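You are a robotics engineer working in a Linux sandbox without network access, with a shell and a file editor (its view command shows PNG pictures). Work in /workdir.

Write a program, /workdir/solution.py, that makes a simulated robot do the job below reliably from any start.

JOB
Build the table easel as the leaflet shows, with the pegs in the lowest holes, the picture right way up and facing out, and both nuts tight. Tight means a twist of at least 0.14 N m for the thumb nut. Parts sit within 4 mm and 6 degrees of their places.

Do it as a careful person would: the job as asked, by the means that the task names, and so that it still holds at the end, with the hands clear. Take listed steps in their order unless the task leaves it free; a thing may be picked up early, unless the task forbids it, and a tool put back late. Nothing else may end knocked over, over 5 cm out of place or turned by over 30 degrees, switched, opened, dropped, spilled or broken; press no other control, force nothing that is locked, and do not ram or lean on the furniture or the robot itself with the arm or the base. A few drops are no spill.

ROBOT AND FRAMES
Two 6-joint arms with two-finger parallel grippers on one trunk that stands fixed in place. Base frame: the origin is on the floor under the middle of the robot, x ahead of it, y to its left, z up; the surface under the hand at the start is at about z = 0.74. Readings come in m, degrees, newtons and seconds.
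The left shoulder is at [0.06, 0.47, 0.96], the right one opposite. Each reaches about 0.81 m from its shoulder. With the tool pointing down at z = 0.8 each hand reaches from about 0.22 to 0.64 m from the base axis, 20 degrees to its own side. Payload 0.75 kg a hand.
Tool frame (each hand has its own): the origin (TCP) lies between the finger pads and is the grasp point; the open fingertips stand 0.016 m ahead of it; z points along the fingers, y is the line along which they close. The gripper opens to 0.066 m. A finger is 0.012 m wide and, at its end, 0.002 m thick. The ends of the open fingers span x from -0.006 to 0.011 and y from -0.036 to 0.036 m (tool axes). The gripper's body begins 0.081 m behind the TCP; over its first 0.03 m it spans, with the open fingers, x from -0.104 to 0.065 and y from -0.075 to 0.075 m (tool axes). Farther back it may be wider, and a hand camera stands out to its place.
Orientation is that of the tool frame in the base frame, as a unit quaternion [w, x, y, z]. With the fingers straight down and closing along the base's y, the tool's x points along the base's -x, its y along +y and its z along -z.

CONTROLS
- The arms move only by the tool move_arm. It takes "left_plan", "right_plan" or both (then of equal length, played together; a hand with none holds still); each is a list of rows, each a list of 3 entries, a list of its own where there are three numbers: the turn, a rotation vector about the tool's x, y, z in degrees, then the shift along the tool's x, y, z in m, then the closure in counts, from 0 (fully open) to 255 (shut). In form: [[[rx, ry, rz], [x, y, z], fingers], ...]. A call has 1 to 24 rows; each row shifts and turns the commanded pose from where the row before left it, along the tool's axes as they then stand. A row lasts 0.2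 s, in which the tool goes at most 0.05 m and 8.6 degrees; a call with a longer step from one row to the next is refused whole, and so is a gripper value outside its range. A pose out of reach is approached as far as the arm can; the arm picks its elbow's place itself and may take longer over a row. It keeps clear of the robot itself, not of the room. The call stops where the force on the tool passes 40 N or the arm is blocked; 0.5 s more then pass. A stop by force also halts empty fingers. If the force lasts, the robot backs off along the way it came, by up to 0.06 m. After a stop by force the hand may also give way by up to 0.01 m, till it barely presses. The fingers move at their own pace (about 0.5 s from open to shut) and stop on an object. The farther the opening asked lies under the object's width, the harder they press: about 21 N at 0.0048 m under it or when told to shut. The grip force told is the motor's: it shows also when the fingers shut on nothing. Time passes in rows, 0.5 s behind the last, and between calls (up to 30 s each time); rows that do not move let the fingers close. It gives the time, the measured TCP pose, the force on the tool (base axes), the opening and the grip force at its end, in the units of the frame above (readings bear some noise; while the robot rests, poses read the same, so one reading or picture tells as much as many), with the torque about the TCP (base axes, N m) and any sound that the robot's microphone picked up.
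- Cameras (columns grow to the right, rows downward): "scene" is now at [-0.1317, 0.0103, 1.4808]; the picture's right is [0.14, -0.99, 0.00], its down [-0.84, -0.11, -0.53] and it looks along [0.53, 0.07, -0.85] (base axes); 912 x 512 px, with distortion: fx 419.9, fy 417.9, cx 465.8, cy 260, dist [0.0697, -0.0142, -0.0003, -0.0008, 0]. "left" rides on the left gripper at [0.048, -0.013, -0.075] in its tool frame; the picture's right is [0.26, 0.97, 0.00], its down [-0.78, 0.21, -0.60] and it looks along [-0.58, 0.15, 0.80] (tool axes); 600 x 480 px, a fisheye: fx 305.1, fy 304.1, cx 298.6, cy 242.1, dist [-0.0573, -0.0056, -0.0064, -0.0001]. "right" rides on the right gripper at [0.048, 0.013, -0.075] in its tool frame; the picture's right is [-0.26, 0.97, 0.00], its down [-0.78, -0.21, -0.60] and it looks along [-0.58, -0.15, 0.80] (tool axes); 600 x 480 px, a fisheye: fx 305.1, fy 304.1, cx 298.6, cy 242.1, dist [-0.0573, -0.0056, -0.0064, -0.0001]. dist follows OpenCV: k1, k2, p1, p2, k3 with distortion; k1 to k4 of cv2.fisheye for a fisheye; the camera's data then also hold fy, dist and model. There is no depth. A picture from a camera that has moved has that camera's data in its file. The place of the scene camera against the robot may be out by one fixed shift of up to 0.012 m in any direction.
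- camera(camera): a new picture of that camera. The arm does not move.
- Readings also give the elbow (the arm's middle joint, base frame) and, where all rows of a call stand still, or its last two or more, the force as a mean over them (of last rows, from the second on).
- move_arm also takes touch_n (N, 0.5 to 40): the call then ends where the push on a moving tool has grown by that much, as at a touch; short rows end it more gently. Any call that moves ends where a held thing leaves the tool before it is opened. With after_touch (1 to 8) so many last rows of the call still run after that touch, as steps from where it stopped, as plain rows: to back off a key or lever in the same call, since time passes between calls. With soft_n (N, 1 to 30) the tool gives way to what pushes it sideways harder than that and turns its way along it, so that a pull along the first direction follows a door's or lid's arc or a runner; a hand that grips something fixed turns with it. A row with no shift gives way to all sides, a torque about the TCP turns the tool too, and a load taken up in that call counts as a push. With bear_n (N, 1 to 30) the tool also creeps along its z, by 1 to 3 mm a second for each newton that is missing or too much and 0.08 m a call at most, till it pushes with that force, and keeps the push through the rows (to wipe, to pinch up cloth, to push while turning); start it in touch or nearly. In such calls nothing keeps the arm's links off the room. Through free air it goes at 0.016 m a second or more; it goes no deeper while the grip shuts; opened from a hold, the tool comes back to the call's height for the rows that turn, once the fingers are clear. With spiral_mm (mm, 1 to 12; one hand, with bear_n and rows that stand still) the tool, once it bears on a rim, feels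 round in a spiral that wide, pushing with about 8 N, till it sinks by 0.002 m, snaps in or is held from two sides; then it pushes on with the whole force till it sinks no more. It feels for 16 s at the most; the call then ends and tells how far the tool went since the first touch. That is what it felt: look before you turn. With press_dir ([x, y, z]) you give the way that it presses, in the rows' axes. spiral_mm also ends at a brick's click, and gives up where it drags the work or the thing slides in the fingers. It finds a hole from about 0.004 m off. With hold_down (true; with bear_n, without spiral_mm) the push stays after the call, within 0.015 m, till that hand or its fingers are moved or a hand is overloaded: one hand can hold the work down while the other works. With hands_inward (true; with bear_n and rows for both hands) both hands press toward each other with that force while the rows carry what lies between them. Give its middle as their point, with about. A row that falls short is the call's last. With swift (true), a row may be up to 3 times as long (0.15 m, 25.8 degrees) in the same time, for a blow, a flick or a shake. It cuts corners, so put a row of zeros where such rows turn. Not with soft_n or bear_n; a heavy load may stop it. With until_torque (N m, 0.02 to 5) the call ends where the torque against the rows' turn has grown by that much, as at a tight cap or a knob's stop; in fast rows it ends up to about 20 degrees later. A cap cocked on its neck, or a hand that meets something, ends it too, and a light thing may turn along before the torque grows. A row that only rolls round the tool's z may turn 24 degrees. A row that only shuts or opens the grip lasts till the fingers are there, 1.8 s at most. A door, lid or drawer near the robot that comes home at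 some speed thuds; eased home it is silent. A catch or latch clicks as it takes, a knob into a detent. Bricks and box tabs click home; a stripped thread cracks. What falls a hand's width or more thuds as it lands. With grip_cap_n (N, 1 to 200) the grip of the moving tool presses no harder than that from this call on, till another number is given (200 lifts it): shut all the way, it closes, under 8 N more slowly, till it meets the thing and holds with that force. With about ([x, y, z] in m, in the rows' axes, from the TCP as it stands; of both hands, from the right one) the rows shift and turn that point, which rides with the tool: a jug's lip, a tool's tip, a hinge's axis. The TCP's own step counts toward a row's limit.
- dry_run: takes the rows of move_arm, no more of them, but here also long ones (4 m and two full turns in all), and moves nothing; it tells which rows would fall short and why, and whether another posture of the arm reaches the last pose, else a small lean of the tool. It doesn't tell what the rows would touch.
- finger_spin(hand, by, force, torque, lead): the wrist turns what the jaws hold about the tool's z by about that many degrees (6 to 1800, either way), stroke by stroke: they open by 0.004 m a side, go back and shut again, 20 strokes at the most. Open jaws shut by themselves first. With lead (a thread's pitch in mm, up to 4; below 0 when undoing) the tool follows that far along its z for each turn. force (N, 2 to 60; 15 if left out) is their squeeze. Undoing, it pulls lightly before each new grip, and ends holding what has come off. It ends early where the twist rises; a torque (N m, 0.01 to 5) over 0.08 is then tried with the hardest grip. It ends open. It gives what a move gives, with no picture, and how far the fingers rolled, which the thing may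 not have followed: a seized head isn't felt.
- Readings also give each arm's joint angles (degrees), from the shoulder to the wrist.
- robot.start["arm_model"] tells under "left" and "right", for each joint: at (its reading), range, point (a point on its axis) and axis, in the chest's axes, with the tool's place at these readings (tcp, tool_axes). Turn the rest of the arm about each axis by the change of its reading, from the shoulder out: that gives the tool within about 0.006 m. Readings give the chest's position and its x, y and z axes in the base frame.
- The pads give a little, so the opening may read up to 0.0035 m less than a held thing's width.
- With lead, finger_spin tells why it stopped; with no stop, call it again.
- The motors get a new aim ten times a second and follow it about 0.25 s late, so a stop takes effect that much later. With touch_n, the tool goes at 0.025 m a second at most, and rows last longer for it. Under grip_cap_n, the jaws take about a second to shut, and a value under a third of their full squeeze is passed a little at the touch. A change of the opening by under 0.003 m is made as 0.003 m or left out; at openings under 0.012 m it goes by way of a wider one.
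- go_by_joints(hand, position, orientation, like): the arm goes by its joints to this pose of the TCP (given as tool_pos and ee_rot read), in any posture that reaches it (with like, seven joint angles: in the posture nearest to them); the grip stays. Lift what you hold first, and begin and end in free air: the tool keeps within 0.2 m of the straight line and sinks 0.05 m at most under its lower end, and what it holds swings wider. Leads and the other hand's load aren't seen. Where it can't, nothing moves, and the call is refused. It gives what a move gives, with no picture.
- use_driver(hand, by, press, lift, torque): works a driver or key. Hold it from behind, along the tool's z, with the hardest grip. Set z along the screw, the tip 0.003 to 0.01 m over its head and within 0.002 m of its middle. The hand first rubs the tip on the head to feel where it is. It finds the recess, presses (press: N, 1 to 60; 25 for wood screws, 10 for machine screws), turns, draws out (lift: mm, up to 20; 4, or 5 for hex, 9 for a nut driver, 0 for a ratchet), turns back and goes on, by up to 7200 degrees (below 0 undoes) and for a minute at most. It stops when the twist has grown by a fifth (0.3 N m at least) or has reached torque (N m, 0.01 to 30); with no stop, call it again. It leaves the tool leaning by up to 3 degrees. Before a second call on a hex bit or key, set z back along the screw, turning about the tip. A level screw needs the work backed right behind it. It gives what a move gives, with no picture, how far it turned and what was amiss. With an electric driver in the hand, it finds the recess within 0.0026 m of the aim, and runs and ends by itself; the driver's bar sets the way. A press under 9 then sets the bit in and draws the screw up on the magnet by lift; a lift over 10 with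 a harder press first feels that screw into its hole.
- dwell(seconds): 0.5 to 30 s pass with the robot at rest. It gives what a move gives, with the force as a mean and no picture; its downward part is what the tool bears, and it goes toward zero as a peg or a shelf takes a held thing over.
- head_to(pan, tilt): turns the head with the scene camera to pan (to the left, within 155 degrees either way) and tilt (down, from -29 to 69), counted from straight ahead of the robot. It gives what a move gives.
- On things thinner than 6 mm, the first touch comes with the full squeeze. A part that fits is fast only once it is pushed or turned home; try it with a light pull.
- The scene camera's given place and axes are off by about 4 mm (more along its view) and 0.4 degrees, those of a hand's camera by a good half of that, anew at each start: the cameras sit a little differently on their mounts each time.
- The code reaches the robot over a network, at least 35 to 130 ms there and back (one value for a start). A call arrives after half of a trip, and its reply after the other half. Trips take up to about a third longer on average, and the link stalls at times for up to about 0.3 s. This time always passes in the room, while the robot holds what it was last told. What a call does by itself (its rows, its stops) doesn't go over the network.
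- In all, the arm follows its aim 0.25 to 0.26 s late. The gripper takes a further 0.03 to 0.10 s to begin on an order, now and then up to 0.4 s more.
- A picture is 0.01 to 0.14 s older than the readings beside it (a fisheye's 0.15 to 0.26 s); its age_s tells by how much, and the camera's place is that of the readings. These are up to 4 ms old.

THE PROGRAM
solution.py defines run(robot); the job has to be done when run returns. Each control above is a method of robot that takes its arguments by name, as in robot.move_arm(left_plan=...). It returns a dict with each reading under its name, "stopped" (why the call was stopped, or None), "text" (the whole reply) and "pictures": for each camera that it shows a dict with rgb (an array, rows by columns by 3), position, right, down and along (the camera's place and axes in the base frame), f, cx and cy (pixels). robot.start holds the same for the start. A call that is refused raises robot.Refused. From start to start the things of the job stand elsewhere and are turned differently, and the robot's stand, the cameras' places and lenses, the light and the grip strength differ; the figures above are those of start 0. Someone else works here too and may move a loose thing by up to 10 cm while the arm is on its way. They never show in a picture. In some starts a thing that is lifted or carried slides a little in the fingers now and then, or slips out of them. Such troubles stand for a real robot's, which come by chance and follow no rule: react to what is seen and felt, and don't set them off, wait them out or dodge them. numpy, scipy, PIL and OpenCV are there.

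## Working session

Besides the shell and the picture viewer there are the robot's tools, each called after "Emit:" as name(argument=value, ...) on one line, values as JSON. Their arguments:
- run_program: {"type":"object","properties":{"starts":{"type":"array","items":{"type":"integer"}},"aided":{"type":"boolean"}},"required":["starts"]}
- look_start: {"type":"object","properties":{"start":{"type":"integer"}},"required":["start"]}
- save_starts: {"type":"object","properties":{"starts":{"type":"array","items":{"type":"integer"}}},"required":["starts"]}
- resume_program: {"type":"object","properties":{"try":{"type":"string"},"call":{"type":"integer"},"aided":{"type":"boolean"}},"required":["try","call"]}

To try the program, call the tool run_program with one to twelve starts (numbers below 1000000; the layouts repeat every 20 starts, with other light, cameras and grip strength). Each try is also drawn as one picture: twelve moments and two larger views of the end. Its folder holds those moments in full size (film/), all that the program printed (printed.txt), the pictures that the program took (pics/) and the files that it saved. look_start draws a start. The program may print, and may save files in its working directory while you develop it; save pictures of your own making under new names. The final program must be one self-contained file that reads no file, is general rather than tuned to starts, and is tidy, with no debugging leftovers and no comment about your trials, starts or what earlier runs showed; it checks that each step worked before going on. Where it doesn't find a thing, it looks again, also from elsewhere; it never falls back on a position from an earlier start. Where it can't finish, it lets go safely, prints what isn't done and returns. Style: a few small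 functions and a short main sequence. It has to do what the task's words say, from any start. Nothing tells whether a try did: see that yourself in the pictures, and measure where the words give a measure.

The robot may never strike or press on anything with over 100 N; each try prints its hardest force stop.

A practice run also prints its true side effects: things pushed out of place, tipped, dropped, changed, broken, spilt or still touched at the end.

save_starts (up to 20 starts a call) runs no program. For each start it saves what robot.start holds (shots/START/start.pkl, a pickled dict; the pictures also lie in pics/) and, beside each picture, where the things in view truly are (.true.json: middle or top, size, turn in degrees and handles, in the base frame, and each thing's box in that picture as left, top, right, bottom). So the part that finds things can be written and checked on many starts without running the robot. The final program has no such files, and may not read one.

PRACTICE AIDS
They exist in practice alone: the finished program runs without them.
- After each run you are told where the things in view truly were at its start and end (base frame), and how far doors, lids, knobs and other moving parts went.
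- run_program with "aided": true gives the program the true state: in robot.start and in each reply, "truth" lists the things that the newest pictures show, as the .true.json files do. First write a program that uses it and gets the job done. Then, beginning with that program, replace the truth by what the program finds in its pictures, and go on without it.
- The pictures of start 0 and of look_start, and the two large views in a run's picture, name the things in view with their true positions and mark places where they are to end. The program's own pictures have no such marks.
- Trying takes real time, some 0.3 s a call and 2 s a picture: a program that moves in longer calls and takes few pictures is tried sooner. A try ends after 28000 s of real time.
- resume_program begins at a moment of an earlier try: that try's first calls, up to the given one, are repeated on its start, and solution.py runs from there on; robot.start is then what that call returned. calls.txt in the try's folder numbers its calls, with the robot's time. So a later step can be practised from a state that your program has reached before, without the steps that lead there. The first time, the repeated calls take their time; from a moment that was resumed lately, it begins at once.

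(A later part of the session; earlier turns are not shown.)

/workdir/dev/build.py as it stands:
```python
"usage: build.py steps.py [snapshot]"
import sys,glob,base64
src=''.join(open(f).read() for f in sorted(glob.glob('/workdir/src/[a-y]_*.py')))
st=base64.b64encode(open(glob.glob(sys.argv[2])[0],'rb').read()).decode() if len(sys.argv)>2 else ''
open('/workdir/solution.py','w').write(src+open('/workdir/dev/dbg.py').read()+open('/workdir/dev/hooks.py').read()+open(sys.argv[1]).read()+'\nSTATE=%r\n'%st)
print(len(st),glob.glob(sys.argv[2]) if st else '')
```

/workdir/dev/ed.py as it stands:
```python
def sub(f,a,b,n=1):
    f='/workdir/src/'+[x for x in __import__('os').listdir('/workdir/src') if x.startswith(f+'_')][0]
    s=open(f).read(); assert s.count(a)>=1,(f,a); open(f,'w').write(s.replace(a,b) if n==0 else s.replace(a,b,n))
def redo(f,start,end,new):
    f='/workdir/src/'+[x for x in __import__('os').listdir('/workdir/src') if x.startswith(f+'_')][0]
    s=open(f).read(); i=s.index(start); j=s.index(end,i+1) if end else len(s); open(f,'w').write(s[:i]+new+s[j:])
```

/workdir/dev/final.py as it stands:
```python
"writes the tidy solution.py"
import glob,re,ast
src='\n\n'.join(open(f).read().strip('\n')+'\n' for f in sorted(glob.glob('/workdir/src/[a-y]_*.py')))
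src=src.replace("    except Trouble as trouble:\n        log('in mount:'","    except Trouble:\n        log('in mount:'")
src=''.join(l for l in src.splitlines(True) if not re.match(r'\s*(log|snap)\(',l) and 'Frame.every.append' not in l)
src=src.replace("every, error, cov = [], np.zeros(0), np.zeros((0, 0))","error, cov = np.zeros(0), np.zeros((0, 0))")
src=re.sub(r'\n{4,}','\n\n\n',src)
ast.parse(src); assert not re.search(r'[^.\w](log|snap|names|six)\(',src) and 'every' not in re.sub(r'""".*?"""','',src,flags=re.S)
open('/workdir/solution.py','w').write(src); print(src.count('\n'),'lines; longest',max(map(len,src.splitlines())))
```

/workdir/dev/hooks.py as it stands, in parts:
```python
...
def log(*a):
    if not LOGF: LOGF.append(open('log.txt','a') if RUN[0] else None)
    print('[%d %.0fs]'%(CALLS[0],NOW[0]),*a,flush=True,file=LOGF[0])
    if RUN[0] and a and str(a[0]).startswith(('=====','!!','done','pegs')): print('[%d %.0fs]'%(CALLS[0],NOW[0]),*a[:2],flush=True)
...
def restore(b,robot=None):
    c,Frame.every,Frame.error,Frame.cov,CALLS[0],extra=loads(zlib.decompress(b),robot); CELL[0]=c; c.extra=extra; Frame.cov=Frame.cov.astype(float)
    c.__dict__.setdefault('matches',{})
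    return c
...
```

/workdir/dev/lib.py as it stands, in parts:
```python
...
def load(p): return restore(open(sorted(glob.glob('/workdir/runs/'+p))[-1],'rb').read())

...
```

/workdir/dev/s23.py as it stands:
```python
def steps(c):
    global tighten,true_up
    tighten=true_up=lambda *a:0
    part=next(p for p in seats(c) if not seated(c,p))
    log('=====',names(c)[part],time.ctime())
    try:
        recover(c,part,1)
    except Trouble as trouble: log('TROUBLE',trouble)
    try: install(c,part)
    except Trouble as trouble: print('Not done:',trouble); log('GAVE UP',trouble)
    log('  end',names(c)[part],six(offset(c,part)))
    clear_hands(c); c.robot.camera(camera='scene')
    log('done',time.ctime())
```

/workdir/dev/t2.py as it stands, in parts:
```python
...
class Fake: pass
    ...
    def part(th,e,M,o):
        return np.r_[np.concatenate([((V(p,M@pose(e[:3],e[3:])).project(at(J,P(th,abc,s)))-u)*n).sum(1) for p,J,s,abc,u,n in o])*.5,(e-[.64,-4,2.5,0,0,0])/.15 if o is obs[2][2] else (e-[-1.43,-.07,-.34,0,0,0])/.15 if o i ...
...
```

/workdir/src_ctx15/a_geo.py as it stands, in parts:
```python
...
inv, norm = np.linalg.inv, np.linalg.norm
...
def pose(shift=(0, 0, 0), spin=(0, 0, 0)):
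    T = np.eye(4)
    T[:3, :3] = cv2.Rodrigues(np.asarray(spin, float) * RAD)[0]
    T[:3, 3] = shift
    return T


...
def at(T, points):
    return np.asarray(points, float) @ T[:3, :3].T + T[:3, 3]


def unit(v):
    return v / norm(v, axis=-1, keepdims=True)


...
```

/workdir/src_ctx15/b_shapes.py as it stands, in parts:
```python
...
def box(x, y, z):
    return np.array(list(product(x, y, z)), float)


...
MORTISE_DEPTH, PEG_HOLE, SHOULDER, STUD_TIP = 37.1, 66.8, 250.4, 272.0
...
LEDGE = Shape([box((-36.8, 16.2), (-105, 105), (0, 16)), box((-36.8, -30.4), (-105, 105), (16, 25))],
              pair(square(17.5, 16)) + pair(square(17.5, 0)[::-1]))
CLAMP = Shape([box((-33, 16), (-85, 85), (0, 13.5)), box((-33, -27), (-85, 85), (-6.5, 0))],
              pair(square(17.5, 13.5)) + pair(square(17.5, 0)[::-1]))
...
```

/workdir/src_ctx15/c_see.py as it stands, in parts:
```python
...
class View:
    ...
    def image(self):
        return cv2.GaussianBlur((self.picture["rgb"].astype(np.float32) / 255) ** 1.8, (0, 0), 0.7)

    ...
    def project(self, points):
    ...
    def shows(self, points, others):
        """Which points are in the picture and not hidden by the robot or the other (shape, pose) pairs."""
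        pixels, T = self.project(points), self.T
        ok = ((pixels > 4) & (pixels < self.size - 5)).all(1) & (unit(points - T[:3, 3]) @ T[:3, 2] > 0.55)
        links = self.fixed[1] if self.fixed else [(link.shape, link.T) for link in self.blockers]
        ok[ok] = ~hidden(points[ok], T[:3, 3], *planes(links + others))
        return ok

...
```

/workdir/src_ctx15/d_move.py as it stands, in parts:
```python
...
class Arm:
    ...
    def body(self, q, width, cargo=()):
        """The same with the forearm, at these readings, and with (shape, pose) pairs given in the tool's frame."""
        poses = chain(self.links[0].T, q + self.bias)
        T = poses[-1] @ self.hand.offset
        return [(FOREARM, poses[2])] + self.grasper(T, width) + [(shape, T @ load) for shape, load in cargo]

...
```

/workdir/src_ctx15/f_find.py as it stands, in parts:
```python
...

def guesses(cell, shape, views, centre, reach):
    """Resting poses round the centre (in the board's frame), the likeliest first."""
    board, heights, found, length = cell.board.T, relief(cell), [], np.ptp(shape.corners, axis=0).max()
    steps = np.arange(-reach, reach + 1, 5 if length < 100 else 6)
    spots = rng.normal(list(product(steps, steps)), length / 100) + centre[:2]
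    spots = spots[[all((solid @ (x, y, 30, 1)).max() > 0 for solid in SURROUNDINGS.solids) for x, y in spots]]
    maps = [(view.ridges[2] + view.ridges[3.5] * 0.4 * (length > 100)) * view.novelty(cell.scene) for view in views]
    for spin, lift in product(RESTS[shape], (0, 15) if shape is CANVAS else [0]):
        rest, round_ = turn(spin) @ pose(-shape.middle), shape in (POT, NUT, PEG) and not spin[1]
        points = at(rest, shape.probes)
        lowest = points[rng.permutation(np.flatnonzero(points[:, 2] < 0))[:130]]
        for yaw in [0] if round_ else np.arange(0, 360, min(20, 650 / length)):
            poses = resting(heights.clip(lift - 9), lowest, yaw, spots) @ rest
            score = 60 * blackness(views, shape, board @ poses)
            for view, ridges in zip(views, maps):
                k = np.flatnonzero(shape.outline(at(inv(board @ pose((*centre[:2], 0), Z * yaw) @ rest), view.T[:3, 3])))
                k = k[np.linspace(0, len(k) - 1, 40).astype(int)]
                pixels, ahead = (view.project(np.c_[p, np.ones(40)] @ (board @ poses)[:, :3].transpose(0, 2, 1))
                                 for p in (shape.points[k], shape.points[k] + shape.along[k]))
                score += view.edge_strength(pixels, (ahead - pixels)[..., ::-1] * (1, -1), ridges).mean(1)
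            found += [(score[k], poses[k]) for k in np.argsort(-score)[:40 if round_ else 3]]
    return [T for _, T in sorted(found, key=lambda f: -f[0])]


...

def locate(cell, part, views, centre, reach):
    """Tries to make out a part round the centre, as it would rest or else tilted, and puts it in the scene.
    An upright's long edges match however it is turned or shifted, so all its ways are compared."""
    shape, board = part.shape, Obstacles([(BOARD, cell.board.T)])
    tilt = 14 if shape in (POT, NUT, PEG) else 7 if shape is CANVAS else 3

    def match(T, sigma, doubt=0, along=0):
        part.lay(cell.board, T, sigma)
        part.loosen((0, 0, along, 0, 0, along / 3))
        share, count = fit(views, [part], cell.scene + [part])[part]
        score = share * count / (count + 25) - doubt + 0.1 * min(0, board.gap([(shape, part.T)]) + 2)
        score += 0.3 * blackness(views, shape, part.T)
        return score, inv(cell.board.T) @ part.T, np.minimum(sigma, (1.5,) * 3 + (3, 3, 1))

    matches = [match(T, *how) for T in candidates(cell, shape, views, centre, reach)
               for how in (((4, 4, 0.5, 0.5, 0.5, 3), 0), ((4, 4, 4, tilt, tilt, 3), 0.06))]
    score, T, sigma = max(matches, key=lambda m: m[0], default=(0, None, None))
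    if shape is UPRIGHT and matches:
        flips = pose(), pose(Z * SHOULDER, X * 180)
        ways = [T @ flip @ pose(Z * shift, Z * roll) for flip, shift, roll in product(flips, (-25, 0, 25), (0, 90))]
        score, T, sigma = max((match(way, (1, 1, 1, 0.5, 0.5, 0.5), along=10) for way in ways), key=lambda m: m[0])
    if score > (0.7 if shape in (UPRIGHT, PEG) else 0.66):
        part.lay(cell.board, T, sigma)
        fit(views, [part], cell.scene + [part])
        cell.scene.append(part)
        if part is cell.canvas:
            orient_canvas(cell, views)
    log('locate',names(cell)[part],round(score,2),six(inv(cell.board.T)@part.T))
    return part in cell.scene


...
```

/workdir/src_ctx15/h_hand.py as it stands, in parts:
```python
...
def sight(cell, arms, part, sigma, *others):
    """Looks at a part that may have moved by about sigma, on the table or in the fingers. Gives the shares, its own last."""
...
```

```bash
cd /workdir/dev; export OMP_NUM_THREADS=1; python - <<'E'
from ed import *
sub('f','def guesses(cell','''def pierced(cell, views, T):
    """Whether an upright at this pose shows its peg holes as dark spots: from -1 to 1, and 0 if they are out of sight."""
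    others, contrasts = [(body.shape, body.T) for body in cell.scene], []
    for view, face in product(views, (1, -1)):
        points = at(T, box([8.2 * face], [0], PEG_HOLE + 12.5 * np.arange(6)))
        if unit(view.T[:3, 3] - points[2]) @ T[:3, 0] * face > 0.4:
            u, v = np.rint(view.project(points).clip(0, view.size - 1)).astype(int).T
            contrasts += list(np.diff(np.log(view.image[v, u].mean(1) + 0.004))[::2][view.shows(points[::2], others)])
    return np.clip(contrasts, 0, 1).mean() * 2 - 1 if contrasts else 0


def guesses(cell''')
redo('f','def locate(','    shape, board = part.shape','''def locate(cell, part, views, centre, reach):
    """Tries to make out a part round the centre, as it would rest or else tilted, and puts it in the scene.
    A bar's long edges match either way up, and an upright's however it is turned or shifted, so these ways are compared."""
''')
sub('f','''        score, T, sigma = max((match(way, (1, 1, 1, 0.5, 0.5, 0.5), along=10) for way in ways), key=lambda m: m[0])
''','''        score, T, sigma = max((match(way, (1, 1, 1, 0.5, 0.5, 0.5), along=10) for way in ways),
                              key=lambda m: m[0] + 0.1 * pierced(cell, views, cell.board.T @ m[1]))
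    if shape in (LEDGE, CLAMP) and matches:
        flipped = T @ pose(Z * shape.pieces[0][:, 2].max(), X * 180)
        score, T, sigma = max((score, T, sigma), match(flipped, (2, 2, 2, 2, 2, 1), 0.06), key=lambda m: m[0])
''')
E
cat lib.py | head -20
(python z60.py 047_*up,030_4_up,031_22_up a > /tmp/a.txt &  python z61.py clamp,ledge b > /tmp/b.txt; wait); sed -e 's/np.float64//g' -e 's/\([0-9]\.[0-9][0-9]\)[0-9]*/\1/g' /tmp/a.txt; cat /tmp/b.txt
```

```text
import glob,pickle,sys,json,time,os
for f in sorted(glob.glob('/workdir/src/[a-y]_*.py'))+['/workdir/dev/dbg.py','/workdir/dev/hooks.py']: exec(compile(open(f).read(),f,'exec'))
from tools import grid
def load(p): return restore(open(sorted(glob.glob('/workdir/runs/'+p))[-1],'rb').read())

from tools import loadpic
def pics(run):
    "call number -> picture file"
    d='/workdir/runs/'+run; cams=[int(l.split()[0]) for l in open(d+'/calls.txt') if 'camera' in l]
    fs=sorted(glob.glob(d+'/pics/*.png'),key=lambda f:int(f.split('/')[-1].split('_')[0])); fs=[f for f in fs if not f.split('/')[-1].startswith('000_')]
    return dict(zip(cams[-len(fs):],fs[-len(cams):]))
def viewof(c,f):
    n=f.split('_')[-1][:-4]; arm={'left':c.left,'right':c.right}.get(n)
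    return View(loadpic(f),arm.eye if arm else c.head,c.left.bulk+c.right.bulk+[a.stalk for a in c.arms if a is not arm]+[c.platform])
def lastviews(run,c):
    P=pics(run); k=CALLS[0]; out=[]
    while k in P: out.insert(0,viewof(c,P[k])); k-=1
    return out
030_4_up0_138 0.91 as [((0.98), [3.83, 2.97, 2.42]), ((0.7), [2.42, 2.43, 3.14])] 
      rolled []
031_22_up1_262 0.72 as [((0.5), [1.36, 1.63, 1.87])] 
      rolled [((0.94), [0.00, 0.0, -0.01]), ((0.68), [0.01, 0.00, -0.0])]
047_48_up1_206 0.75 as [((0.43), [1.51, 1.90, 1.13])] 
      rolled [((0.9), [-0.0, -0.02, -0.01]), ((0.99), [0.09, 0.00, 0.05])]
047_49_up0_252 0.85 as [((0.76), [2.42, 2.36]), ((0.81), [2.79, 3.28, 3.25])] 
      rolled [((0.65), [-0.10, 0.07, -0.01])]
047_49_up1_383 0.84 as [((0.33), [0.02, -0.12, 0.38])] 
      rolled [((0.94), [-0.0, -0.0, 0.0]), ((0.71), [0.00, -0.0, -0.0])]
047_51_up0_173 0.9 as [((0.49), []), ((0.51), [2.88, 2.75, 2.57])] 
      rolled [((0.63), [0.0, 0.00]), ((0.79), [0.0, -0.01, 0.0])]
047_51_up1_323 0.92 as [((0.81), [3.64, 4.28, 4.59]), ((1.0), [3.35, 2.79, 3.03])] 
      rolled []
047_53_up1_318 0.86 as [((0.46), [1.55, 1.63, 1.46])] 
      rolled [((0.78), [-0.00, -0.00, -0.0]), ((1.0), [0.00, -0.0, -0.0])]
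047_55_up0_182 0.85 as [((0.54), [1.21, 1.59, 1.58]), ((0.56), [2.17, 1.78, 1.92])] 
      rolled [((0.81), [0.01, 0.01, 0.0]), ((0.67), [0.00, 0.0, 0.0])]
047_55_up1_284 0.93 as [((0.58), [2.02, 2.41, 2.86]), ((0.94), [3.42, 3.65, 3.44])] 
      rolled [((0.69), [-0.01, 0.01, -0.14])]
047_58_up0_212 0.78 as [((0.44), [1.03, 1.21, 1.37])] 
      rolled [((0.86), [0.01, 0.01, 0.05]), ((0.81), [0.00, 0.01, 0.00])]
bench/030_11_ledge_450.pkl not found
031_34_clamp_611 0.83 [  24.06 -260.96    7.4    -0.28   17.54   -6.28] ['0.92/572', '0.78/618', '0.72/468', '0.50/689']
039_50_ledge_1425 0.94 [ -85.65 -213.44   -0.6    -0.      0.59   19.18] ['0.97/789', '0.84/570', '0.57/802', '0.76/639']
039_52_ledge_759 0.92 [-109.96 -213.59   -0.23    0.2    -0.21   24.33] ['0.94/869', '0.88/659', '0.60/725', '0.70/592']
040_50_clamp_734 0.89 [ 108.42 -235.37   14.74   -0.36  -15.11   -1.28] ['0.98/860', '0.79/1045', '0.63/870', '0.57/1036']
040_50_clamp_770 0.79 [ 108.64 -235.01   14.91   -0.21  -14.72   -1.36] ['0.98/839', '0.77/1022', '0.75/839', '0.62/1000']
047_46_clamp_1101 0.76 [ 107.57 -204.88   14.03    0.01  -12.8    -1.55] ['0.89/875', '0.72/1002', '0.68/878', '0.58/980']
047_46_ledge_618 0.81 [-110.31 -251.     36.48   15.03  -90.52   14.37] ['0.92/424', '0.90/545', '0.65/333', '0.58/376']
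047_48_ledge_464 0.94 [ -76.07 -244.28   -1.83   -0.14   -0.64  -21.03] ['0.98/712', '0.85/558', '0.58/719', '0.58/558']
047_49_ledge_691 0.84 [-133.7  -268.2    -0.25    0.18    0.19  -23.03] ['0.87/907', '0.81/704', '0.51/899', '0.62/752']
047_51_clamp_1170 0.89 [ 205.69 -256.4    25.54  -34.81  174.73   21.02] ['0.98/758', '0.94/639', '0.50/755', '0.65/644']
047_53_ledge_559 0.91 [ -84.32 -318.07    0.29   -0.57    1.27   38.56] ['0.96/774', '0.87/583', '0.61/770', '0.75/625']
```

```bash
cd /workdir/dev; export OMP_NUM_THREADS=1; ls /workdir/runs/047_start58/snap_*trouble* /workdir/runs/047_start51/snap_*trouble* | head -12; python z46.py 030_11,030_11,030_11; python build.py s23.py /workdir/runs/047_start58/snap_0213_trouble.pkl
```

```text
/workdir/runs/047_start51/snap_1025_trouble.pkl
/workdir/runs/047_start51/snap_1171_trouble.pkl
/workdir/runs/047_start51/snap_1308_trouble.pkl
/workdir/runs/047_start51/snap_1383_trouble.pkl
/workdir/runs/047_start51/snap_1419_trouble.pkl
/workdir/runs/047_start51/snap_1456_trouble.pkl
/workdir/runs/047_start51/snap_1490_trouble.pkl
/workdir/runs/047_start51/snap_1525_trouble.pkl
/workdir/runs/047_start51/snap_1560_trouble.pkl
/workdir/runs/047_start51/snap_1594_trouble.pkl
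/workdir/runs/047_start51/snap_1634_trouble.pkl
/workdir/runs/047_start51/snap_1667_trouble.pkl
030_11_ledge_450 27s - 0.37  | - 0.38  | - 0.35  | - 0.33  | - 0.33 
030_11_ledge_450 26s - 0.35  | - 0.38  | - 0.35  | - 0.33  | - 0.31 
030_11_ledge_450 27s - 0.38  | - 0.38  | - 0.35  | - 0.34  | - 0.40 
Traceback (most recent call last):
  File "/workdir/dev/build.py", line 4, in <module>
    st=base64.b64encode(open(glob.glob(sys.argv[2])[0],'rb').read()).decode() if len(sys.argv)>2 else ''
                             ~~~~~~~~~~~~~~~~~~~~~~^^^
IndexError: list index out of range
```

```bash
cd /workdir/dev; export OMP_NUM_THREADS=1; python build.py s23.py /workdir/runs/047_start58/snap_213_trouble.pkl; python - <<'E'
from lib import *
run,name,out,centre,truth=pickle.load(open('bench/030_11_ledge_450.pkl','rb'))
c=restore(out[0][2]); print(centre.round(),{tuple(at(inv(c.board.T),t).round()) for t in truth})
E
```

```text
373016 ['/workdir/runs/047_start58/snap_213_trouble.pkl']
[-164.   29.  261.] {(np.float64(-257.0), np.float64(-240.0), np.float64(-738.0))}
```

Emit:
resume_program(try="047_start58", call=213, aided=true)

```text
start 58: the program ran to its end; ended at 634 s after 115 calls; force stops 0; side effects: none; picture: runs/048_start58/film.png
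truly, at the start (base frame, m): easel upright middle [0.478, 0.115, 0.769], turned -90.0 degrees; ledge peg middle [0.528, 0.293, 0.777], turned -90.0 degrees; easel upright middle [0.478, 0.165, 0.769], turned -90.0 degrees; ledge peg middle [0.528, 0.237, 0.777], turned -90.0 degrees; canvas ledge middle [0.393, -0.315, 0.761], turned -90.0 degrees; flower canvas middle [0.614, -0.315, 0.812], turned -90.0 degrees; canvas clamp bar middle [0.477, -0.315, 0.762], turned -90.0 degrees; easel head rail middle [0.576, -0.32, 0.755], turned 92.0 degrees; blue dipper pot middle [0.485, 0.346, 0.772], turned -131.0 degrees; thumb nut middle [0.362, 0.202, 0.756], turned 83.0 degrees; thumb nut middle [0.373, 0.252, 0.756], turned 60.0 degrees; easel base middle [0.519, -0.05, 0.776], turned -90.0 degrees; easel work board middle [0.489, -0.05, 0.764], turned -90.0 degrees
truly, at the end (base frame, m): easel upright middle [0.524, -0.084, 0.898], turned 90.0 degrees; ledge peg middle [0.528, 0.293, 0.777], turned -90.0 degrees; easel upright middle [0.478, 0.165, 0.769], turned -90.0 degrees; ledge peg middle [0.528, 0.237, 0.777], turned -90.0 degrees; canvas ledge middle [0.393, -0.315, 0.761], turned -90.0 degrees; flower canvas middle [0.614, -0.315, 0.812], turned -90.0 degrees; canvas clamp bar middle [0.477, -0.315, 0.762], turned -90.0 degrees; easel head rail middle [0.576, -0.32, 0.755], turned 92.0 degrees; blue dipper pot middle [0.413, -0.025, 0.779], turned 151.0 degrees; thumb nut middle [0.362, 0.202, 0.756], turned 83.0 degrees; thumb nut middle [0.373, 0.252, 0.756], turned 60.0 degrees; painted red t-shirt middle [0.477, -0.666, 0.772], its own corners (two of the hem, then the upper outer ends) [[0.398, -0.67, 0.741], [0.47, -0.662, 0.741], [0.526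, -0.764, 0.741], [0.422, -0.589, 0.741]], the middle of its top edge [0.561, -0.688, 0.745], 21% lying open
[213 0s] ===== up0
[328 634s] done Tue Dec 29 07:03:07 2026
```

```bash
cd /workdir/dev; export OMP_NUM_THREADS=1; grep -E "locate|plan|TROUBLE|end" ../runs/048_start58/log.txt | cut -c1-200; python build.py s23.py /workdir/runs/047_start51/snap_1171_trouble.pkl
```

```text
[230 466s] locate up0 0.92 [ 97.54 148.68  20.21  67.72 -70.52 -68.33]
[230 466s] plan up0 134.9 [('left', array([ -0.,  -5., 100.]), array([-0., -1.,  0.]), 23), ('right', array([  4.,   0., 132.]), array([ 0.9,  0. , -0.5]), 0)]
[319 612s]   end up0 [-0.49  0.13 -0.07 -0.67  0.72  1.77]
465280 ['/workdir/runs/047_start51/snap_1171_trouble.pkl']
```

Emit:
resume_program(try="047_start51", call=1171, aided=true)

```text
start 51: the program ran to its end; ended at 2829 s after 317 calls; force stops 0; side effects: none; picture: runs/049_start51/film.png
truly, at the start (base frame, m): easel upright middle [0.478, 0.115, 0.769], turned -90.0 degrees; ledge peg middle [0.528, 0.293, 0.777], turned -90.0 degrees; easel upright middle [0.478, 0.165, 0.769], turned -90.0 degrees; ledge peg middle [0.528, 0.237, 0.777], turned -90.0 degrees; canvas ledge middle [0.385, -0.331, 0.761], turned -104.0 degrees; flower canvas middle [0.614, -0.315, 0.812], turned -90.0 degrees; canvas clamp bar middle [0.477, -0.315, 0.762], turned -90.0 degrees; easel head rail middle [0.549, -0.315, 0.764], turned -90.0 degrees; blue dipper pot middle [0.596, 0.296, 0.772], turned 81.0 degrees; thumb nut middle [0.373, 0.219, 0.756], turned -52.0 degrees; thumb nut middle [0.481, 0.258, 0.756], turned -157.0 degrees; easel base middle [0.519, -0.05, 0.776], turned -90.0 degrees; easel work board middle [0.489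, -0.05, 0.764], turned -90.0 degrees
truly, at the end (base frame, m): easel upright middle [0.541, -0.084, 0.898], turned 92.0 degrees; ledge peg middle [0.521, 0.035, 0.83], turned -90.0 degrees; easel upright middle [0.536, 0.036, 0.898], turned -88.0 degrees; canvas ledge middle [0.521, -0.025, 0.85], turned -88.0 degrees; flower canvas middle [0.522, -0.024, 0.918], turned -88.0 degrees; canvas clamp bar middle [0.749, -0.306, 0.77], turned -89.0 degrees; easel head rail middle [0.549, -0.315, 0.764], turned -90.0 degrees; blue dipper pot middle [0.428, -0.027, 0.779], turned 20.0 degrees; thumb nut middle [0.373, 0.219, 0.756], turned -52.0 degrees; thumb nut middle [0.481, 0.258, 0.756], turned -157.0 degrees; painted red t-shirt middle [0.477, -0.666, 0.772], its own corners (two of the hem, then the upper outer ends) [[0.398, -0.67, 0.741], [0.47, -0.662, 0.741], [0.526, -0.764, 0.741], [0.422, -0.589, 0.741]], the middle of its top edge [0.561, -0.688, 0.745], 21% lying open
[1171 0s] ===== clamp
Trouble with the clamp bar: the fingers missed it.
Trouble with the clamp bar: the right arm does not reach.
Trouble with the clamp bar: the fingers missed it.
Trouble with the clamp bar: it does not lie as it seemed.
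Trouble with the clamp bar: no grasp serves.
Trouble with the clamp bar: no grasp serves.
Trouble with the clamp bar: no grasp serves.
Trouble with the clamp bar: no grasp serves.
Trouble with the clamp bar: it is not to be found.
Trouble with the clamp bar: it is not to be found.
Trouble with the clamp bar: no grasp serves.
Trouble with the clamp bar: no grasp serves.
Not done: the clamp bar could not be put in
[1488 2829s] done Tue Dec 29 07:56:46 2026
```

```bash
cd /workdir/dev; export OMP_NUM_THREADS=1; grep -v "look \['r'\] $" ../runs/049_start51/log.txt | cut -c1-200 | head -60; cat ../src/d_move.py | sed -n 1,261p
```

```text
[1171 0s] ===== clamp Tue Dec 29 07:36:23 2026
[1187 1916s] locate clamp 0.44 [ 212.95 -253.63    1.72   -3.41    9.97 -162.41]
[1191 1940s] locate clamp 0.81 [ 205.82 -255.99   24.95  -34.99  174.39   21.43]
[1191 1940s] plan clamp 58.4 [('right', array([ 1., 25.,  7.]), array([-1.,  0.,  0.]), -46), ('left', array([-8., 72.,  6.]), array([ 0. , -1. , -0.3]), 0)]
[1196 1974s] look ['r'] clamp 0.92
[1201 1979s] look ['r'] clamp 0.93
[1205 1984s] TROUBLE the fingers missed it
[1222 2010s] look ['l', 'r'] clamp 0.36
[1231 2023s] locate clamp 0.73 [ 224.7  -249.79   12.48   14.55   22.14 -165.94]
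[1231 2023s] plan clamp 49.1 [('right', array([ -8., -75.,   4.]), array([ 0.,  0., -1.]), 15), ('left', array([-8., 27.,  6.]), array([ 0. , -1. , -0.3]), 0)]
[1237 2066s] look ['r'] clamp 0.89
[1237 2066s] TROUBLE the right arm does not reach
[1251 2089s] look ['l', 'r'] clamp 0.91
[1251 2089s] plan clamp 131.4 [('right', array([  2., -23.,   7.]), array([-0.9,  0.5,  0. ]), 46), ('left', array([-8., 57.,  6.]), array([ 0. , -1. , -0.3]), 0)]
[1257 2101s] look ['r'] clamp 0.83
[1262 2106s] look ['r'] clamp 0.72
[1267 2112s] TROUBLE the fingers missed it
[1283 2139s] look ['l', 'r'] clamp 0.39
[1296 2169s] locate clamp 0.7 [ 250.94 -254.81   10.98   -2.7    21.39 -177.11]
[1296 2169s] plan clamp 70.4 [('right', array([ 1., 25.,  7.]), array([-1.,  0.,  0.]), 46), ('left', array([-8., 72.,  6.]), array([ 0. , -1. , -0.3]), 0)]
[1302 2203s] look ['r'] clamp 0.90
[1302 2203s] TROUBLE it does not lie as it seemed
[1316 2227s] look ['l', 'r'] clamp 0.74
[1316 2227s] TROUBLE no grasp serves
[1330 2253s] look ['l', 'r'] clamp 0.77
[1330 2253s] TROUBLE no grasp serves
[1344 2279s] look ['l', 'r'] clamp 0.87
[1344 2279s] TROUBLE no grasp serves
[1358 2303s] look ['l', 'r'] clamp 0.75
[1358 2303s] TROUBLE no grasp serves
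[1372 2328s] look ['l', 'r'] clamp 0.61
[1382 2345s] locate clamp 0.47 [ 253.4  -256.16   -6.82    2.54   -2.53 -179.41]
[1386 2366s] locate clamp 0.39 [ 269.23 -252.89    7.85  179.84    1.08   -1.61]
[1391 2396s] locate clamp 0.32 [ 220.34 -221.47   21.8  -126.85   -0.43 -124.84]
[1395 2422s] locate clamp 0.42 [ 250.83 -255.29   -0.54   -2.57    4.75 -178.52]
[1400 2451s] locate clamp 0.41 [ 255.26 -255.44   -5.88    0.66   -1.94  178.16]
[1400 2451s] TROUBLE it is not to be found
[1415 2496s] locate clamp 0.62 [ 251.36 -254.6    10.15   -7.48   19.27 -177.79]
[1419 2520s] locate clamp 0.41 [ 255.38 -257.69    7.67    1.35  171.01    3.22]
[1424 2554s] locate clamp 0.42 [ 255.12 -257.32    9.25    1.78  170.92    3.44]
[1430 2593s] locate clamp 0.45 [ 255.05 -257.27   -3.08   -2.9     0.53  178.2 ]
[1434 2618s] locate clamp 0.63 [ 268.86 -257.53   25.17 -166.63   -1.52   -2.09]
[1434 2618s] TROUBLE it is not to be found
[1450 2663s] locate clamp 0.47 [ 256.46 -256.47    4.61    2.27  168.51   -0.01]
[1455 2690s] locate clamp 0.44 [ 256.44 -256.34    4.54    2.28  168.15   -0.5 ]
[1459 2715s] locate clamp 0.47 [ 450.21 -362.03   -3.3    -1.58   22.82   -6.36]
[1464 2748s] locate clamp 0.44 [ 481.05 -407.8    -2.62  174.56   -2.21  -38.42]
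[1468 2774s] locate clamp 0.72 [ 250.06 -254.87   12.25   -0.43   21.08 -177.4 ]
[1468 2774s] TROUBLE no grasp serves
[1482 2817s] look ['l', 'r'] clamp 0.83
[1482 2817s] TROUBLE no grasp serves
[1482 2817s] GAVE UP the clamp bar could not be put in
[1482 2817s]   end clamp [ 210.38 -288.09 -190.32  -22.    -22.24  176.85]
[1488 2829s] done Tue Dec 29 07:56:46 2026
# ---------------------------------------------------------------- the arms

WOBBLE = (0.6, 0.6, 0.6, 0.12, 0.12, 0.12)
SWING = np.array([9, 9, 7, 4, 5, 3])
OPEN, PAD = 66.0, np.array([3.8, 0, 16.4])
CLASP = pose(PAD - Z * 5)


def about_clasp(spin):
    return CLASP @ turn(spin) @ inv(CLASP)


class Obstacles:
    """A snapshot of (shape, pose) pairs to keep clear of."""

    def __init__(self, placed):
        self.faces, self.starts = planes(placed)
        self.points = np.vstack([at(T, shape.probes) for shape, T in placed]).astype(np.float32)

    def gap(self, placed):
        """The least distance to these (shape, pose) pairs, up to 30 mm."""
        points = np.vstack([at(T, shape.probes) for shape, T in placed]).astype(np.float32)
        near = self.points[((self.points > points.min(0) - 30) & (self.points < points.max(0) + 30)).all(1)]
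        return min(np.maximum.reduceat(faces[:, :3] @ spots.T + faces[:, 3:], starts).min(initial=30)
                   for spots, (faces, starts) in ((points, (self.faces, self.starts)), (near, planes(placed))))


def slack(q):
    """How many degrees the joints are from their limits and the palm from the forearm. A straight elbow is unsteady."""
    return min((q - LOW).min(), (HIGH - q).min(), HIGH[4] + 25 * np.cos(q[5] * RAD) - q[4], (q[2] - 14) / 5)


class Arm:
    def __init__(self, cell, name, side):
        self.cell, self.name, self.side = cell, name, side
        self.mount = pose((60, 470 * side, 960))
        self.links = [Frame(None, self.mount, (5, 5, 2, 0.1, 0.1, 0))]
        for (_, axis), sigma, shape in zip(LINKS, (1.5, 0.8, 0.8, 4, 2, 2), (None, UPPER_ARM, FOREARM, None, None, None)):
            self.links.append(Frame(self.links[-1], pose(), np.r_[0, 0, 0, axis * sigma], shape))
        self.hand = Frame(self.links[-1], pose(), WOBBLE, PALM)
        self.jaws = [Frame(self.hand, pose(), 0, shape) for shape in FINGERS + KNUCKLES]
        self.bulk = [self.links[2], self.links[3], self.hand] + self.jaws
        self.q, self.held, self.opening, self.trim = np.zeros(6), None, OPEN, np.zeros((2, 6))
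        self.strained = False
        self.read(cell.robot.start)
        seat = inv(self.hand.T) @ camera_pose(cell.robot.start["pictures"][name])
        self.eye = Frame(self.hand, seat, (2.5, 2.5, 2.5, 0.25, 0.25, 0.25))
        self.clasp = Frame(self.hand, CLASP)
        self.stalk = Frame(self.hand, pose(Y * seat[1, 3]), 0, STALK)

    def read(self, reply):
        """Takes over the readings; the tool's position refines the rounded joint angles."""
        self.angles = reply[self.name + "_joint angles"]
        q = np.delete(self.angles, 2) * np.where([1, 0, 0, 1, 0, 1], -self.side, 1)
        poses = chain(self.mount, q)
        J, miss = jacobian(poses, poses[-1][:3, 3])[0], np.multiply(reply[self.name + "_tool_pos"], 1000) - poses[-1][:3, 3]
        q = q + J.T @ np.linalg.solve(J @ J.T + 20 * np.eye(3), miss)
        self.hand.forget(np.exp(-norm(q - self.q) / 40), WOBBLE)
        self.q, self.width = q, reply[self.name + "_grip_width"] * 1000
        self.torque = reply[self.name + "_wrist_torque"]
        for link, (offset, axis), angle in zip(self.links[1:], LINKS, q):
            link.nominal = pose(offset, axis * angle)
        for jaw, side in zip(self.jaws, (1, -1, 1, -1)):
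            jaw.nominal = pose(Y * side * self.width / 2)

    @property
    def bias(self):
        """What the joints' true angles have over their readings."""
        return np.array([Frame.error[link.slot][3:].sum() for link in self.links[1:]])

    def solve(self, T):
        """The joint readings at which the tool truly has this pose, or None."""
        q = inverse(inv(self.links[0].T) @ T @ inv(self.hand.offset))
        return None if q is None or slack(q - self.bias) < 0 else q - self.bias

    def posture(self, T):
        q = self.solve(T)
        if q is None:
            raise Trouble(f"the {self.name} arm does not reach")
        return q

    def tool(self, q):
        return chain(self.links[0].T, q + self.bias)[-1] @ self.hand.offset

    def drift(self, T):
        """How far the tool is reckoned to be from where it is read, at this pose."""
        return (self.tool(inverse(inv(self.mount) @ T)) - T)[:3, 3]

    def grasper(self, T, width):
        """The (shape, pose) pairs of the hand at this pose and opening."""
        jaws = [(jaw.shape, T @ pose(Y * side * width / 2)) for jaw, side in zip(self.jaws, (1, -1, 1, -1))]
        return [(PALM, T), (STALK, T @ self.stalk.nominal)] + jaws

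    def body(self, q, width, cargo=()):
        """The same with the forearm, at these readings, and with (shape, pose) pairs given in the tool's frame."""
        poses = chain(self.links[0].T, q + self.bias)
        T = poses[-1] @ self.hand.offset
        return [(FOREARM, poses[2])] + self.grasper(T, width) + [(shape, T @ load) for shape, load in cargo]

    @property
    def load(self):
        """The held part's pose in the tool's frame."""
        return inv(self.hand.T) @ self.held.T

    def pivoted(self, angle):
        """The same after the part has pivoted between the pads."""
        return about_clasp(Y * angle) @ self.load

    @property
    def cargo(self):
        """The room that the held part takes up."""
        return [(self.held.shape, self.pivoted(angle)) for angle in (-7, 7) if self.held]

    def lead(self, q, way):
        """How far the aim has to lie ahead of joints that move this way, for their sag and friction."""
        poses = chain(pose(), q * (0, 1, 1, 1, 1, 1))
        weight = 0.008 * poses[2][0, 3] + 0.011 * at(poses[5], -Z * 140)[0]
        sag = np.array([0, -0.15 * weight, -0.1, 0, 0, 0])
        friction = np.array([0.15, 0.15 + 0.17 * abs(weight), 0.4, 0.25, 0.25, 0.25])
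        return sag + self.trim[0] + way * (friction + self.trim[1])

    def anchor(self):
        """Commands the present pose outright, so that the aim from which the rows count is known."""
        T = chain(self.mount, self.q + self.lead(self.q, np.zeros(6)))[-1]
        position, (x, y, z, w) = T[:3, 3].round(1), Rotation.from_matrix(T[:3, :3]).as_quat().round(4)
        self.aim = pose(position, Rotation.from_quat([x, y, z, w]).as_rotvec() / RAD)
        with suppress(self.cell.robot.Refused):
            self.cell.note(self.cell.robot.go_by_joints(hand=self.name, position=(position / 1000).tolist(),
                                                        orientation=[w, x, y, z], like=self.angles))

    def rows_to(self, q, way):
        """Rows that bring the aim there; they are rounded as the robot rounds them."""
        goal, rows = chain(self.mount, q + self.lead(q, way))[-1], []
        step = inv(self.aim) @ goal
        for left in range(int(max(norm(step[:3, 3]) / 45, norm(spin_of(step)) / 8)) + 1, 0, -1):
            step = inv(self.aim) @ goal
            spin, shift = (spin_of(step) / left).round(2), (step[:3, 3] / left).round(1)
            self.aim = self.aim @ pose(shift, spin)
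            rows.append([spin.tolist(), (shift / 1000).tolist(), self.closure])
        return rows

    @property
    def closure(self):
        return int(np.clip(round(255 * (1 - self.opening / OPEN)), 0, 255))

    def send(self, rows, **options):
        for first in range(0, len(rows), 24):
            reply = {"stopped": "refused"}
            with suppress(self.cell.robot.Refused):
                reply = self.cell.note(self.cell.robot.move_arm(**{self.name + "_plan": rows[first:first + 24]}, **options))
            if reply["stopped"] or any(words in reply["text"] for words in ("now the measured", "out of reach")):
                self.aim = chain(self.mount, self.q)[-1]
                raise Trouble(f"the {self.name} arm fell short: {reply['stopped'] or 'out of reach'}")

    def drive(self, path, learn=False):
        """Follows joint waypoints, one for each row. With learn, the way is free and the miss trims the lead."""
        rows, last, way = [], self.q, np.zeros(6)
        for q in path:
            moving = abs(q - last) * SWING > 0.3
            new = np.where(moving, np.sign(q - last), way)
            if len(path) > 1 and new[1] != way[1]:
                rows += self.rows_to(last, new)
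            last, way = np.where(moving, q, last), new
            rows += self.rows_to(last, way)
        self.strained = True
        self.send(rows)
        if learn:
            miss = np.clip(last - self.q, -0.6, 0.6) * 0.2
            self.trim = np.clip(self.trim * 0.97 + [miss * abs(way), miss * way], -0.8, 0.8)

    def follow(self, poses, learn=False):
        self.drive([self.posture(T) for T in poses], learn)

    def slide(self, T, pace=8, learn=False):
        self.follow(line(self.hand.T, T, pace), learn)

    def nudge(self, T, point, learn=False):
        """A short move of this point of the tool. The shoulder sticks and slips, so the other joints stand in for it."""
        q = self.posture(T)
        if norm(at(T, point) - at(self.hand.T, point)) > 12:
            return self.slide(T, 5, learn)
        poses = chain(self.mount, q)
        shift, spin = jacobian(poses, at(poses[-1], point))
        J = np.vstack([shift, spin * 0.3])
        spared = np.insert(np.linalg.lstsq(np.delete(J, 1, 1), J[:, 1], rcond=None)[0], 1, -1) * (q[1] - self.q[1])
        self.drive([q + spared * (norm(spin @ spared) < 1 and abs(spared).max() < 3)], learn)

    def settle(self, T, point, within, tries=6):
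        """Moves the tool through free air till this point of it is where the pose would have it."""
        for _ in range(tries):
            if norm(at(self.hand.T, point) - at(T, point)) < within and norm(spin_of(inv(T) @ self.hand.T)) < 1.2:
                return
            self.nudge(T, point, learn=True)

    def press(self, T, way, depth):
        """Aims at a pose with the soft joints strained, so that the fingertips bear along way on what they touch."""
        q = self.posture(T)
        poses = chain(self.mount, q)
        J = jacobian(poses, at(poses[-1], PAD))[0]
        self.drive([q + J.T @ way * depth / norm(J.T @ way) ** 2])

    def rest(self):
        """Takes the strain off the joints, so that they do not creep."""
        if self.strained:
            self.strained = False
            self.send(self.rows_to(self.q, np.zeros(6)))

    def grip(self, opening, force=200):
        self.opening = opening
        self.send([[[0, 0, 0], [0, 0, 0], self.closure]], grip_cap_n=force)

    def hold(self, part, grasp):
        """Takes the part as gripped. The pads centre and square it; only along them may it be off the planned grasp."""
        miss, self.held = inv(self.hand.T @ CLASP) @ part.T @ grasp @ CLASP, part
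        self.clasp.forget(0, (0.3, 0.3, 0.3, 0.6, 0.3, 0.6))
        part.put(self.clasp, pose(miss[:3, 3] * (1, 0, 1), spin_of(miss) * Y) @ inv(grasp @ CLASP), 0)

    def route(self, goal):
        """Joint waypoints of a free way to the goal, from two random trees. A held part stays over the table."""
        obstacles, cargo = self.cell.obstacles(self, self.held), self.cargo
        ends = [(q, obstacles.gap(self.body(q, self.width, cargo))) for q in (self.q, goal)]

        def inset(q):
            return at(self.tool(q) @ cargo[0][1], cargo[0][0].middle)[0] - self.cell.brink if cargo else 0

        def free(a, b):
            for q in rng.permutation(np.linspace(a, b, int(norm((b - a) * SWING) / 14) + 2)[1:]):
                margin = min([16] + [gap - 2 + norm((q - end) * SWING) / 12 for end, gap in ends])
                if slack(q) < least_slack or inset(q) < least_inset or obstacles.gap(self.body(q, self.width, cargo)) < margin:
                    return False
            return True

        least_slack, least_inset = min(0, slack(self.q)), min(0, inset(self.q), inset(goal)) - 25
        trees, path = ([[self.q]], [[goal]]), [self.q, goal] if free(self.q, goal) else None
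        for attempt in range(0 if path else 600):
            own, other = trees[attempt % 2], trees[1 - attempt % 2]
            stem = drawn(own)
            q = stem[-1] + rng.random() * 0.5 * (other[0][0] - stem[-1]) + rng.normal((0, -40, -20, 0, 0, 0), 70) / SWING
            if free(stem[-1], q):
                own.append(stem + [q])
                twig = min(other, key=lambda t: norm((t[-1] - q) * SWING))
                if free(q, twig[-1]):
                    path = (own[-1] + twig[::-1])[::-1 if attempt % 2 else 1]
                    break
        if not path:
            raise Trouble(f"no free way for the {self.name} arm")
        for k in range(len(path) - 2, 0, -1):
            if free(path[k - 1], path[k + 1]):
                del path[k]
        return path

    def travel(self, goal):
        path, pace = self.route(goal), 22 if self.held else 32
        self.drive([q for a, b in zip(path, path[1:]) for q in np.linspace(a, b, int(norm((b - a) * SWING) / pace) + 2)[1:]])
        self.drive([goal], learn=True)

    def visit(self, goals):
        """Goes to the first of these postures to which there is a way."""
        for goal in goals[:4]:
            with suppress(Trouble):
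                return self.travel(goal)
```

```bash
cd /workdir; for s in 46 48 49 51 53 55 56 58; do echo "== $s"; grep -E "drop (canvas|pot|clamp|rail)" -A2 runs/047_start$s/log.txt | grep -E "drop|truth" | python3 -c "
import sys,re
k=None
for l in sys.stdin:
    if 'drop' in l: k=l.split('drop ')[1].split()[0]; print(l.strip()[:110],end='  ->  ')
    else: print([t.strip() for t in l.split('truth')[1].split('|') if t.strip().startswith({'clamp':'bar'}.get(k,k))])
"; done; grep -n "def mount" -A48 src/i_fit.py; grep -n "def seats" -B22 -A22 src/i_fit.py
```

```text
== 46
[753 1221s] ===== drop canvas [ 132.22 -301.07  115.9    -2.05    1.01   -6.29] 5 of 45  ->  ['canvas [ 239. -284.   14.] 91']
[1098 1808s] ===== drop clamp [ 115.41 -207.35  144.68    4.74   -7.8    -4.88] 9 of 33  ->  ['bar [  96. -206.   15.] 14']
[1241 2071s] ===== drop rail [  87.81 -237.72   81.96    1.83    5.19   -9.27] 4 of 32  ->  ['rail [  86. -244.    5.] 0']
== 48
== 49
[123 286s] ===== drop pot [114.47 298.94 196.85 -40.05   4.46   2.17] 12 of 60  ->  ['pot [ 97. 280.  24.] 88']
[822 1419s] ===== drop canvas [  -4.42 -188.73  122.79    2.32    7.27   15.95] 10 of 31  ->  ['canvas [ 58. -96.  64.] 17']
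[1040 1877s] ===== drop rail [ 145.68 -137.26  142.15   -4.54  -15.85    2.55] 11 of 28  ->  ['rail [ 174. -135.   -2.] 180']
== 51
[1021 1626s] ===== drop canvas [ 122.36 -242.31  163.57    6.2    16.21  -13.49] 7 of 38  ->  ['canvas [ 195. -364.    9.] 101']
[1167 1882s] ===== drop clamp [ 154.33 -244.34  217.67  -10.35  -16.78  -11.61] 11 of 34  ->  ['bar [ 216. -254.   21.] 166']
== 53
[126 294s] ===== drop pot [110.5  302.83  56.41 -20.88  13.77 118.63] 7 of 44  ->  ['pot [101. 289.  21.] 0']
[700 1219s] ===== drop canvas [ 114.85 -112.97  314.31   24.56   -2.04   -2.78] 11 of 37  ->  ['canvas [197.  52.  55.] 90']
== 55
[705 1286s] ===== drop canvas [ 160.59 -322.85  131.13    8.44    3.02  -21.56] 9 of 40  ->  ['canvas [ 285. -332.   13.] 87']
== 56
[116 272s] ===== drop pot [ 150.43  359.11  154.72   53.5   -32.92 -110.01] 11 of 48  ->  ['pot [183. 335.  14.] 88']
== 58
[120 286s] ===== drop pot [-57.94 334.96  75.04   4.32   6.97 -44.  ] 9 of 58  ->  ['pot [-69. 348.  25.] 0']
200:def mount(cell, part):
201-    seat = seats(cell)[part]
202-    goal = seat.pose(0)
203-    arm = fetch(cell, part, goal, goal[:3, 2] * (seat.entry + 15), 10 if part.shape is POT else 200)
204-    snap(cell,'held')
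205-    fitting = Fitting(cell, arm, part, seat)
206-    fitting.hover()
207-    try:
208-        fitting.enter()
209-        if part is cell.canvas:
210-            fitting.lean()
211-        if part.shape is not NUT:
212-            fitting.push_home()
213-    except Trouble as trouble:
214-        log('in mount:',trouble,'h %.1f'%fitting.height)
215-        if fitting.height > 3 or norm(fitting.miss(FLAT)) > 3 or arm.width < EMPTY:
216-            fitting.back_out()
217-            raise
218-    fitting.release()
219-    if not seated(cell, part):
220-        raise Trouble("it does not sit right")
142-            self.look()
143-            runs = before - self.height > 0.5 * min(step, before)
144-            step, stalls = (min(2 * step, 45), 0) if runs else (6, stalls + 1)
145-            if stalls > 5 or norm(self.miss(self.tip)) > 6:
146-                raise Trouble("it binds")
147-
148-    def back_out(self):
149-        if self.arm.width > EMPTY and self.height < self.seat.entry + 15:
150-            way = self.seat.pose(0)[:3, 2] * (self.seat.entry + 15 - self.height)
151-            self.arm.slide(pose(way) @ self.arm.hand.T, 5)
152-
153-    def release(self):
154-        snap(self.cell,'in')
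155-        T, self.arm.held = self.part.T, None
156-        self.part.put(self.seat.bearer, inv(self.seat.bearer.T) @ T, 0.3)
157-        self.arm.rest()
158-        withdraw(self.arm, 9)
159-        stir(self.cell, self.cell.arms, self.part, 1)
160-        self.part.rebase()
161-        log('final %.1f'%self.height,self.miss(self.tip),spin_of(inv(self.seat.pose(0))@self.part.T),'base',six(inv(self.cell.board.T)@self.cell.base.T))
162-
163-
164:def seats(cell):
165-    """Where each part belongs, in the leaflet's order. A seat's pose is a function of the height over it."""
166-    def on(parent, T):
167-        return lambda height: parent.T @ T @ pose(Z * height)
168-
169-    def across(level, entry, partners, ahead=0):
170-        return Seat(cell.stand, lambda height: between(cell, level + height, ahead), entry or STUD_TIP - level, partners, 95)
171-
172-    base, uprights, ledge = cell.base, cell.uprights, PEG_HOLE + 7.6
173-    return {
174-        cell.pot: Seat(base, on(base, pose((-80, 0, 7.2))), 13.5, [base], 45),
175-        **{upright: Seat(cell.stand, on(base, BEAM @ pose((0, y, -MORTISE_DEPTH))), MORTISE_DEPTH, [base], 40)
176-           for upright, y in zip(uprights, (-60, 60))},
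177-        **{peg: Seat(upright, on(upright, pose((-8, 0, PEG_HOLE), -Y * 90)), 25, [upright], 45)
178-           for peg, upright in zip(cell.pegs, uprights)},
179-        cell.ledge: across(ledge, None, uprights),
180-        cell.canvas: across(ledge + 16, 9, [cell.ledge], 18),
181-        cell.clamp: across(ledge + 16 + 127, None, uprights),
182-        cell.rail: across(SHOULDER, None, uprights),
183-        **{nut: Seat(upright, on(upright, pose(Z * (SHOULDER + 12))), STUD_TIP - SHOULDER - 12, [upright], 30)
184-           for nut, upright in zip(cell.nuts, uprights)},
185-    }
186-
```

```bash
cd /workdir/dev; export OMP_NUM_THREADS=1; python final.py; cd ..; rm -rf src_050; cp -r src src_050; cp solution.py solution_050.py; python -m pyflakes solution.py 2>&1 | head; grep -n "#" solution.py | head -20; sed -n 1,40p solution.py
```

```text
1953 lines; longest 149
python3.13: No module named pyflakes
30:# ---------------------------------------------------------------- geometry
71:# ---------------------------------------------------------------- kinematics
106:# ---------------------------------------------------------------- shapes
202:# ---------------------------------------------------------------- estimation
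478:# ---------------------------------------------------------------- the arms
741:# ---------------------------------------------------------------- the work place
852:# ---------------------------------------------------------------- finding things
1058:# ---------------------------------------------------------------- planning
1228:# ---------------------------------------------------------------- handling
1413:# ---------------------------------------------------------------- putting parts in their places
1625:# ---------------------------------------------------------------- tightening
1709:# ---------------------------------------------------------------- truing up
1805:# ---------------------------------------------------------------- the job
"""Builds the table easel with two arms.

Lengths are in mm and angles in degrees. Every part, link and camera is a Frame whose pose is
refined by matching its model's edges to the pictures; this also calibrates the arms.
"""
from collections import namedtuple
from contextlib import contextmanager, suppress
from functools import cached_property
from itertools import groupby, product

import cv2
import numpy as np
from scipy.spatial import ConvexHull
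from scipy.spatial.transform import Rotation

inv, norm = np.linalg.inv, np.linalg.norm
X, Y, Z = np.eye(3)
RAD = np.pi / 180
rng = np.random.default_rng(0)


class Trouble(Exception):
    """A step did not work."""


def drawn(options):
    return options[rng.integers(len(options))]


# ---------------------------------------------------------------- geometry

def pose(shift=(0, 0, 0), spin=(0, 0, 0)):
    T = np.eye(4)
    T[:3, :3] = cv2.Rodrigues(np.asarray(spin, float) * RAD)[0]
    T[:3, 3] = shift
    return T


def turn(spin):
    return pose(spin=spin)
```

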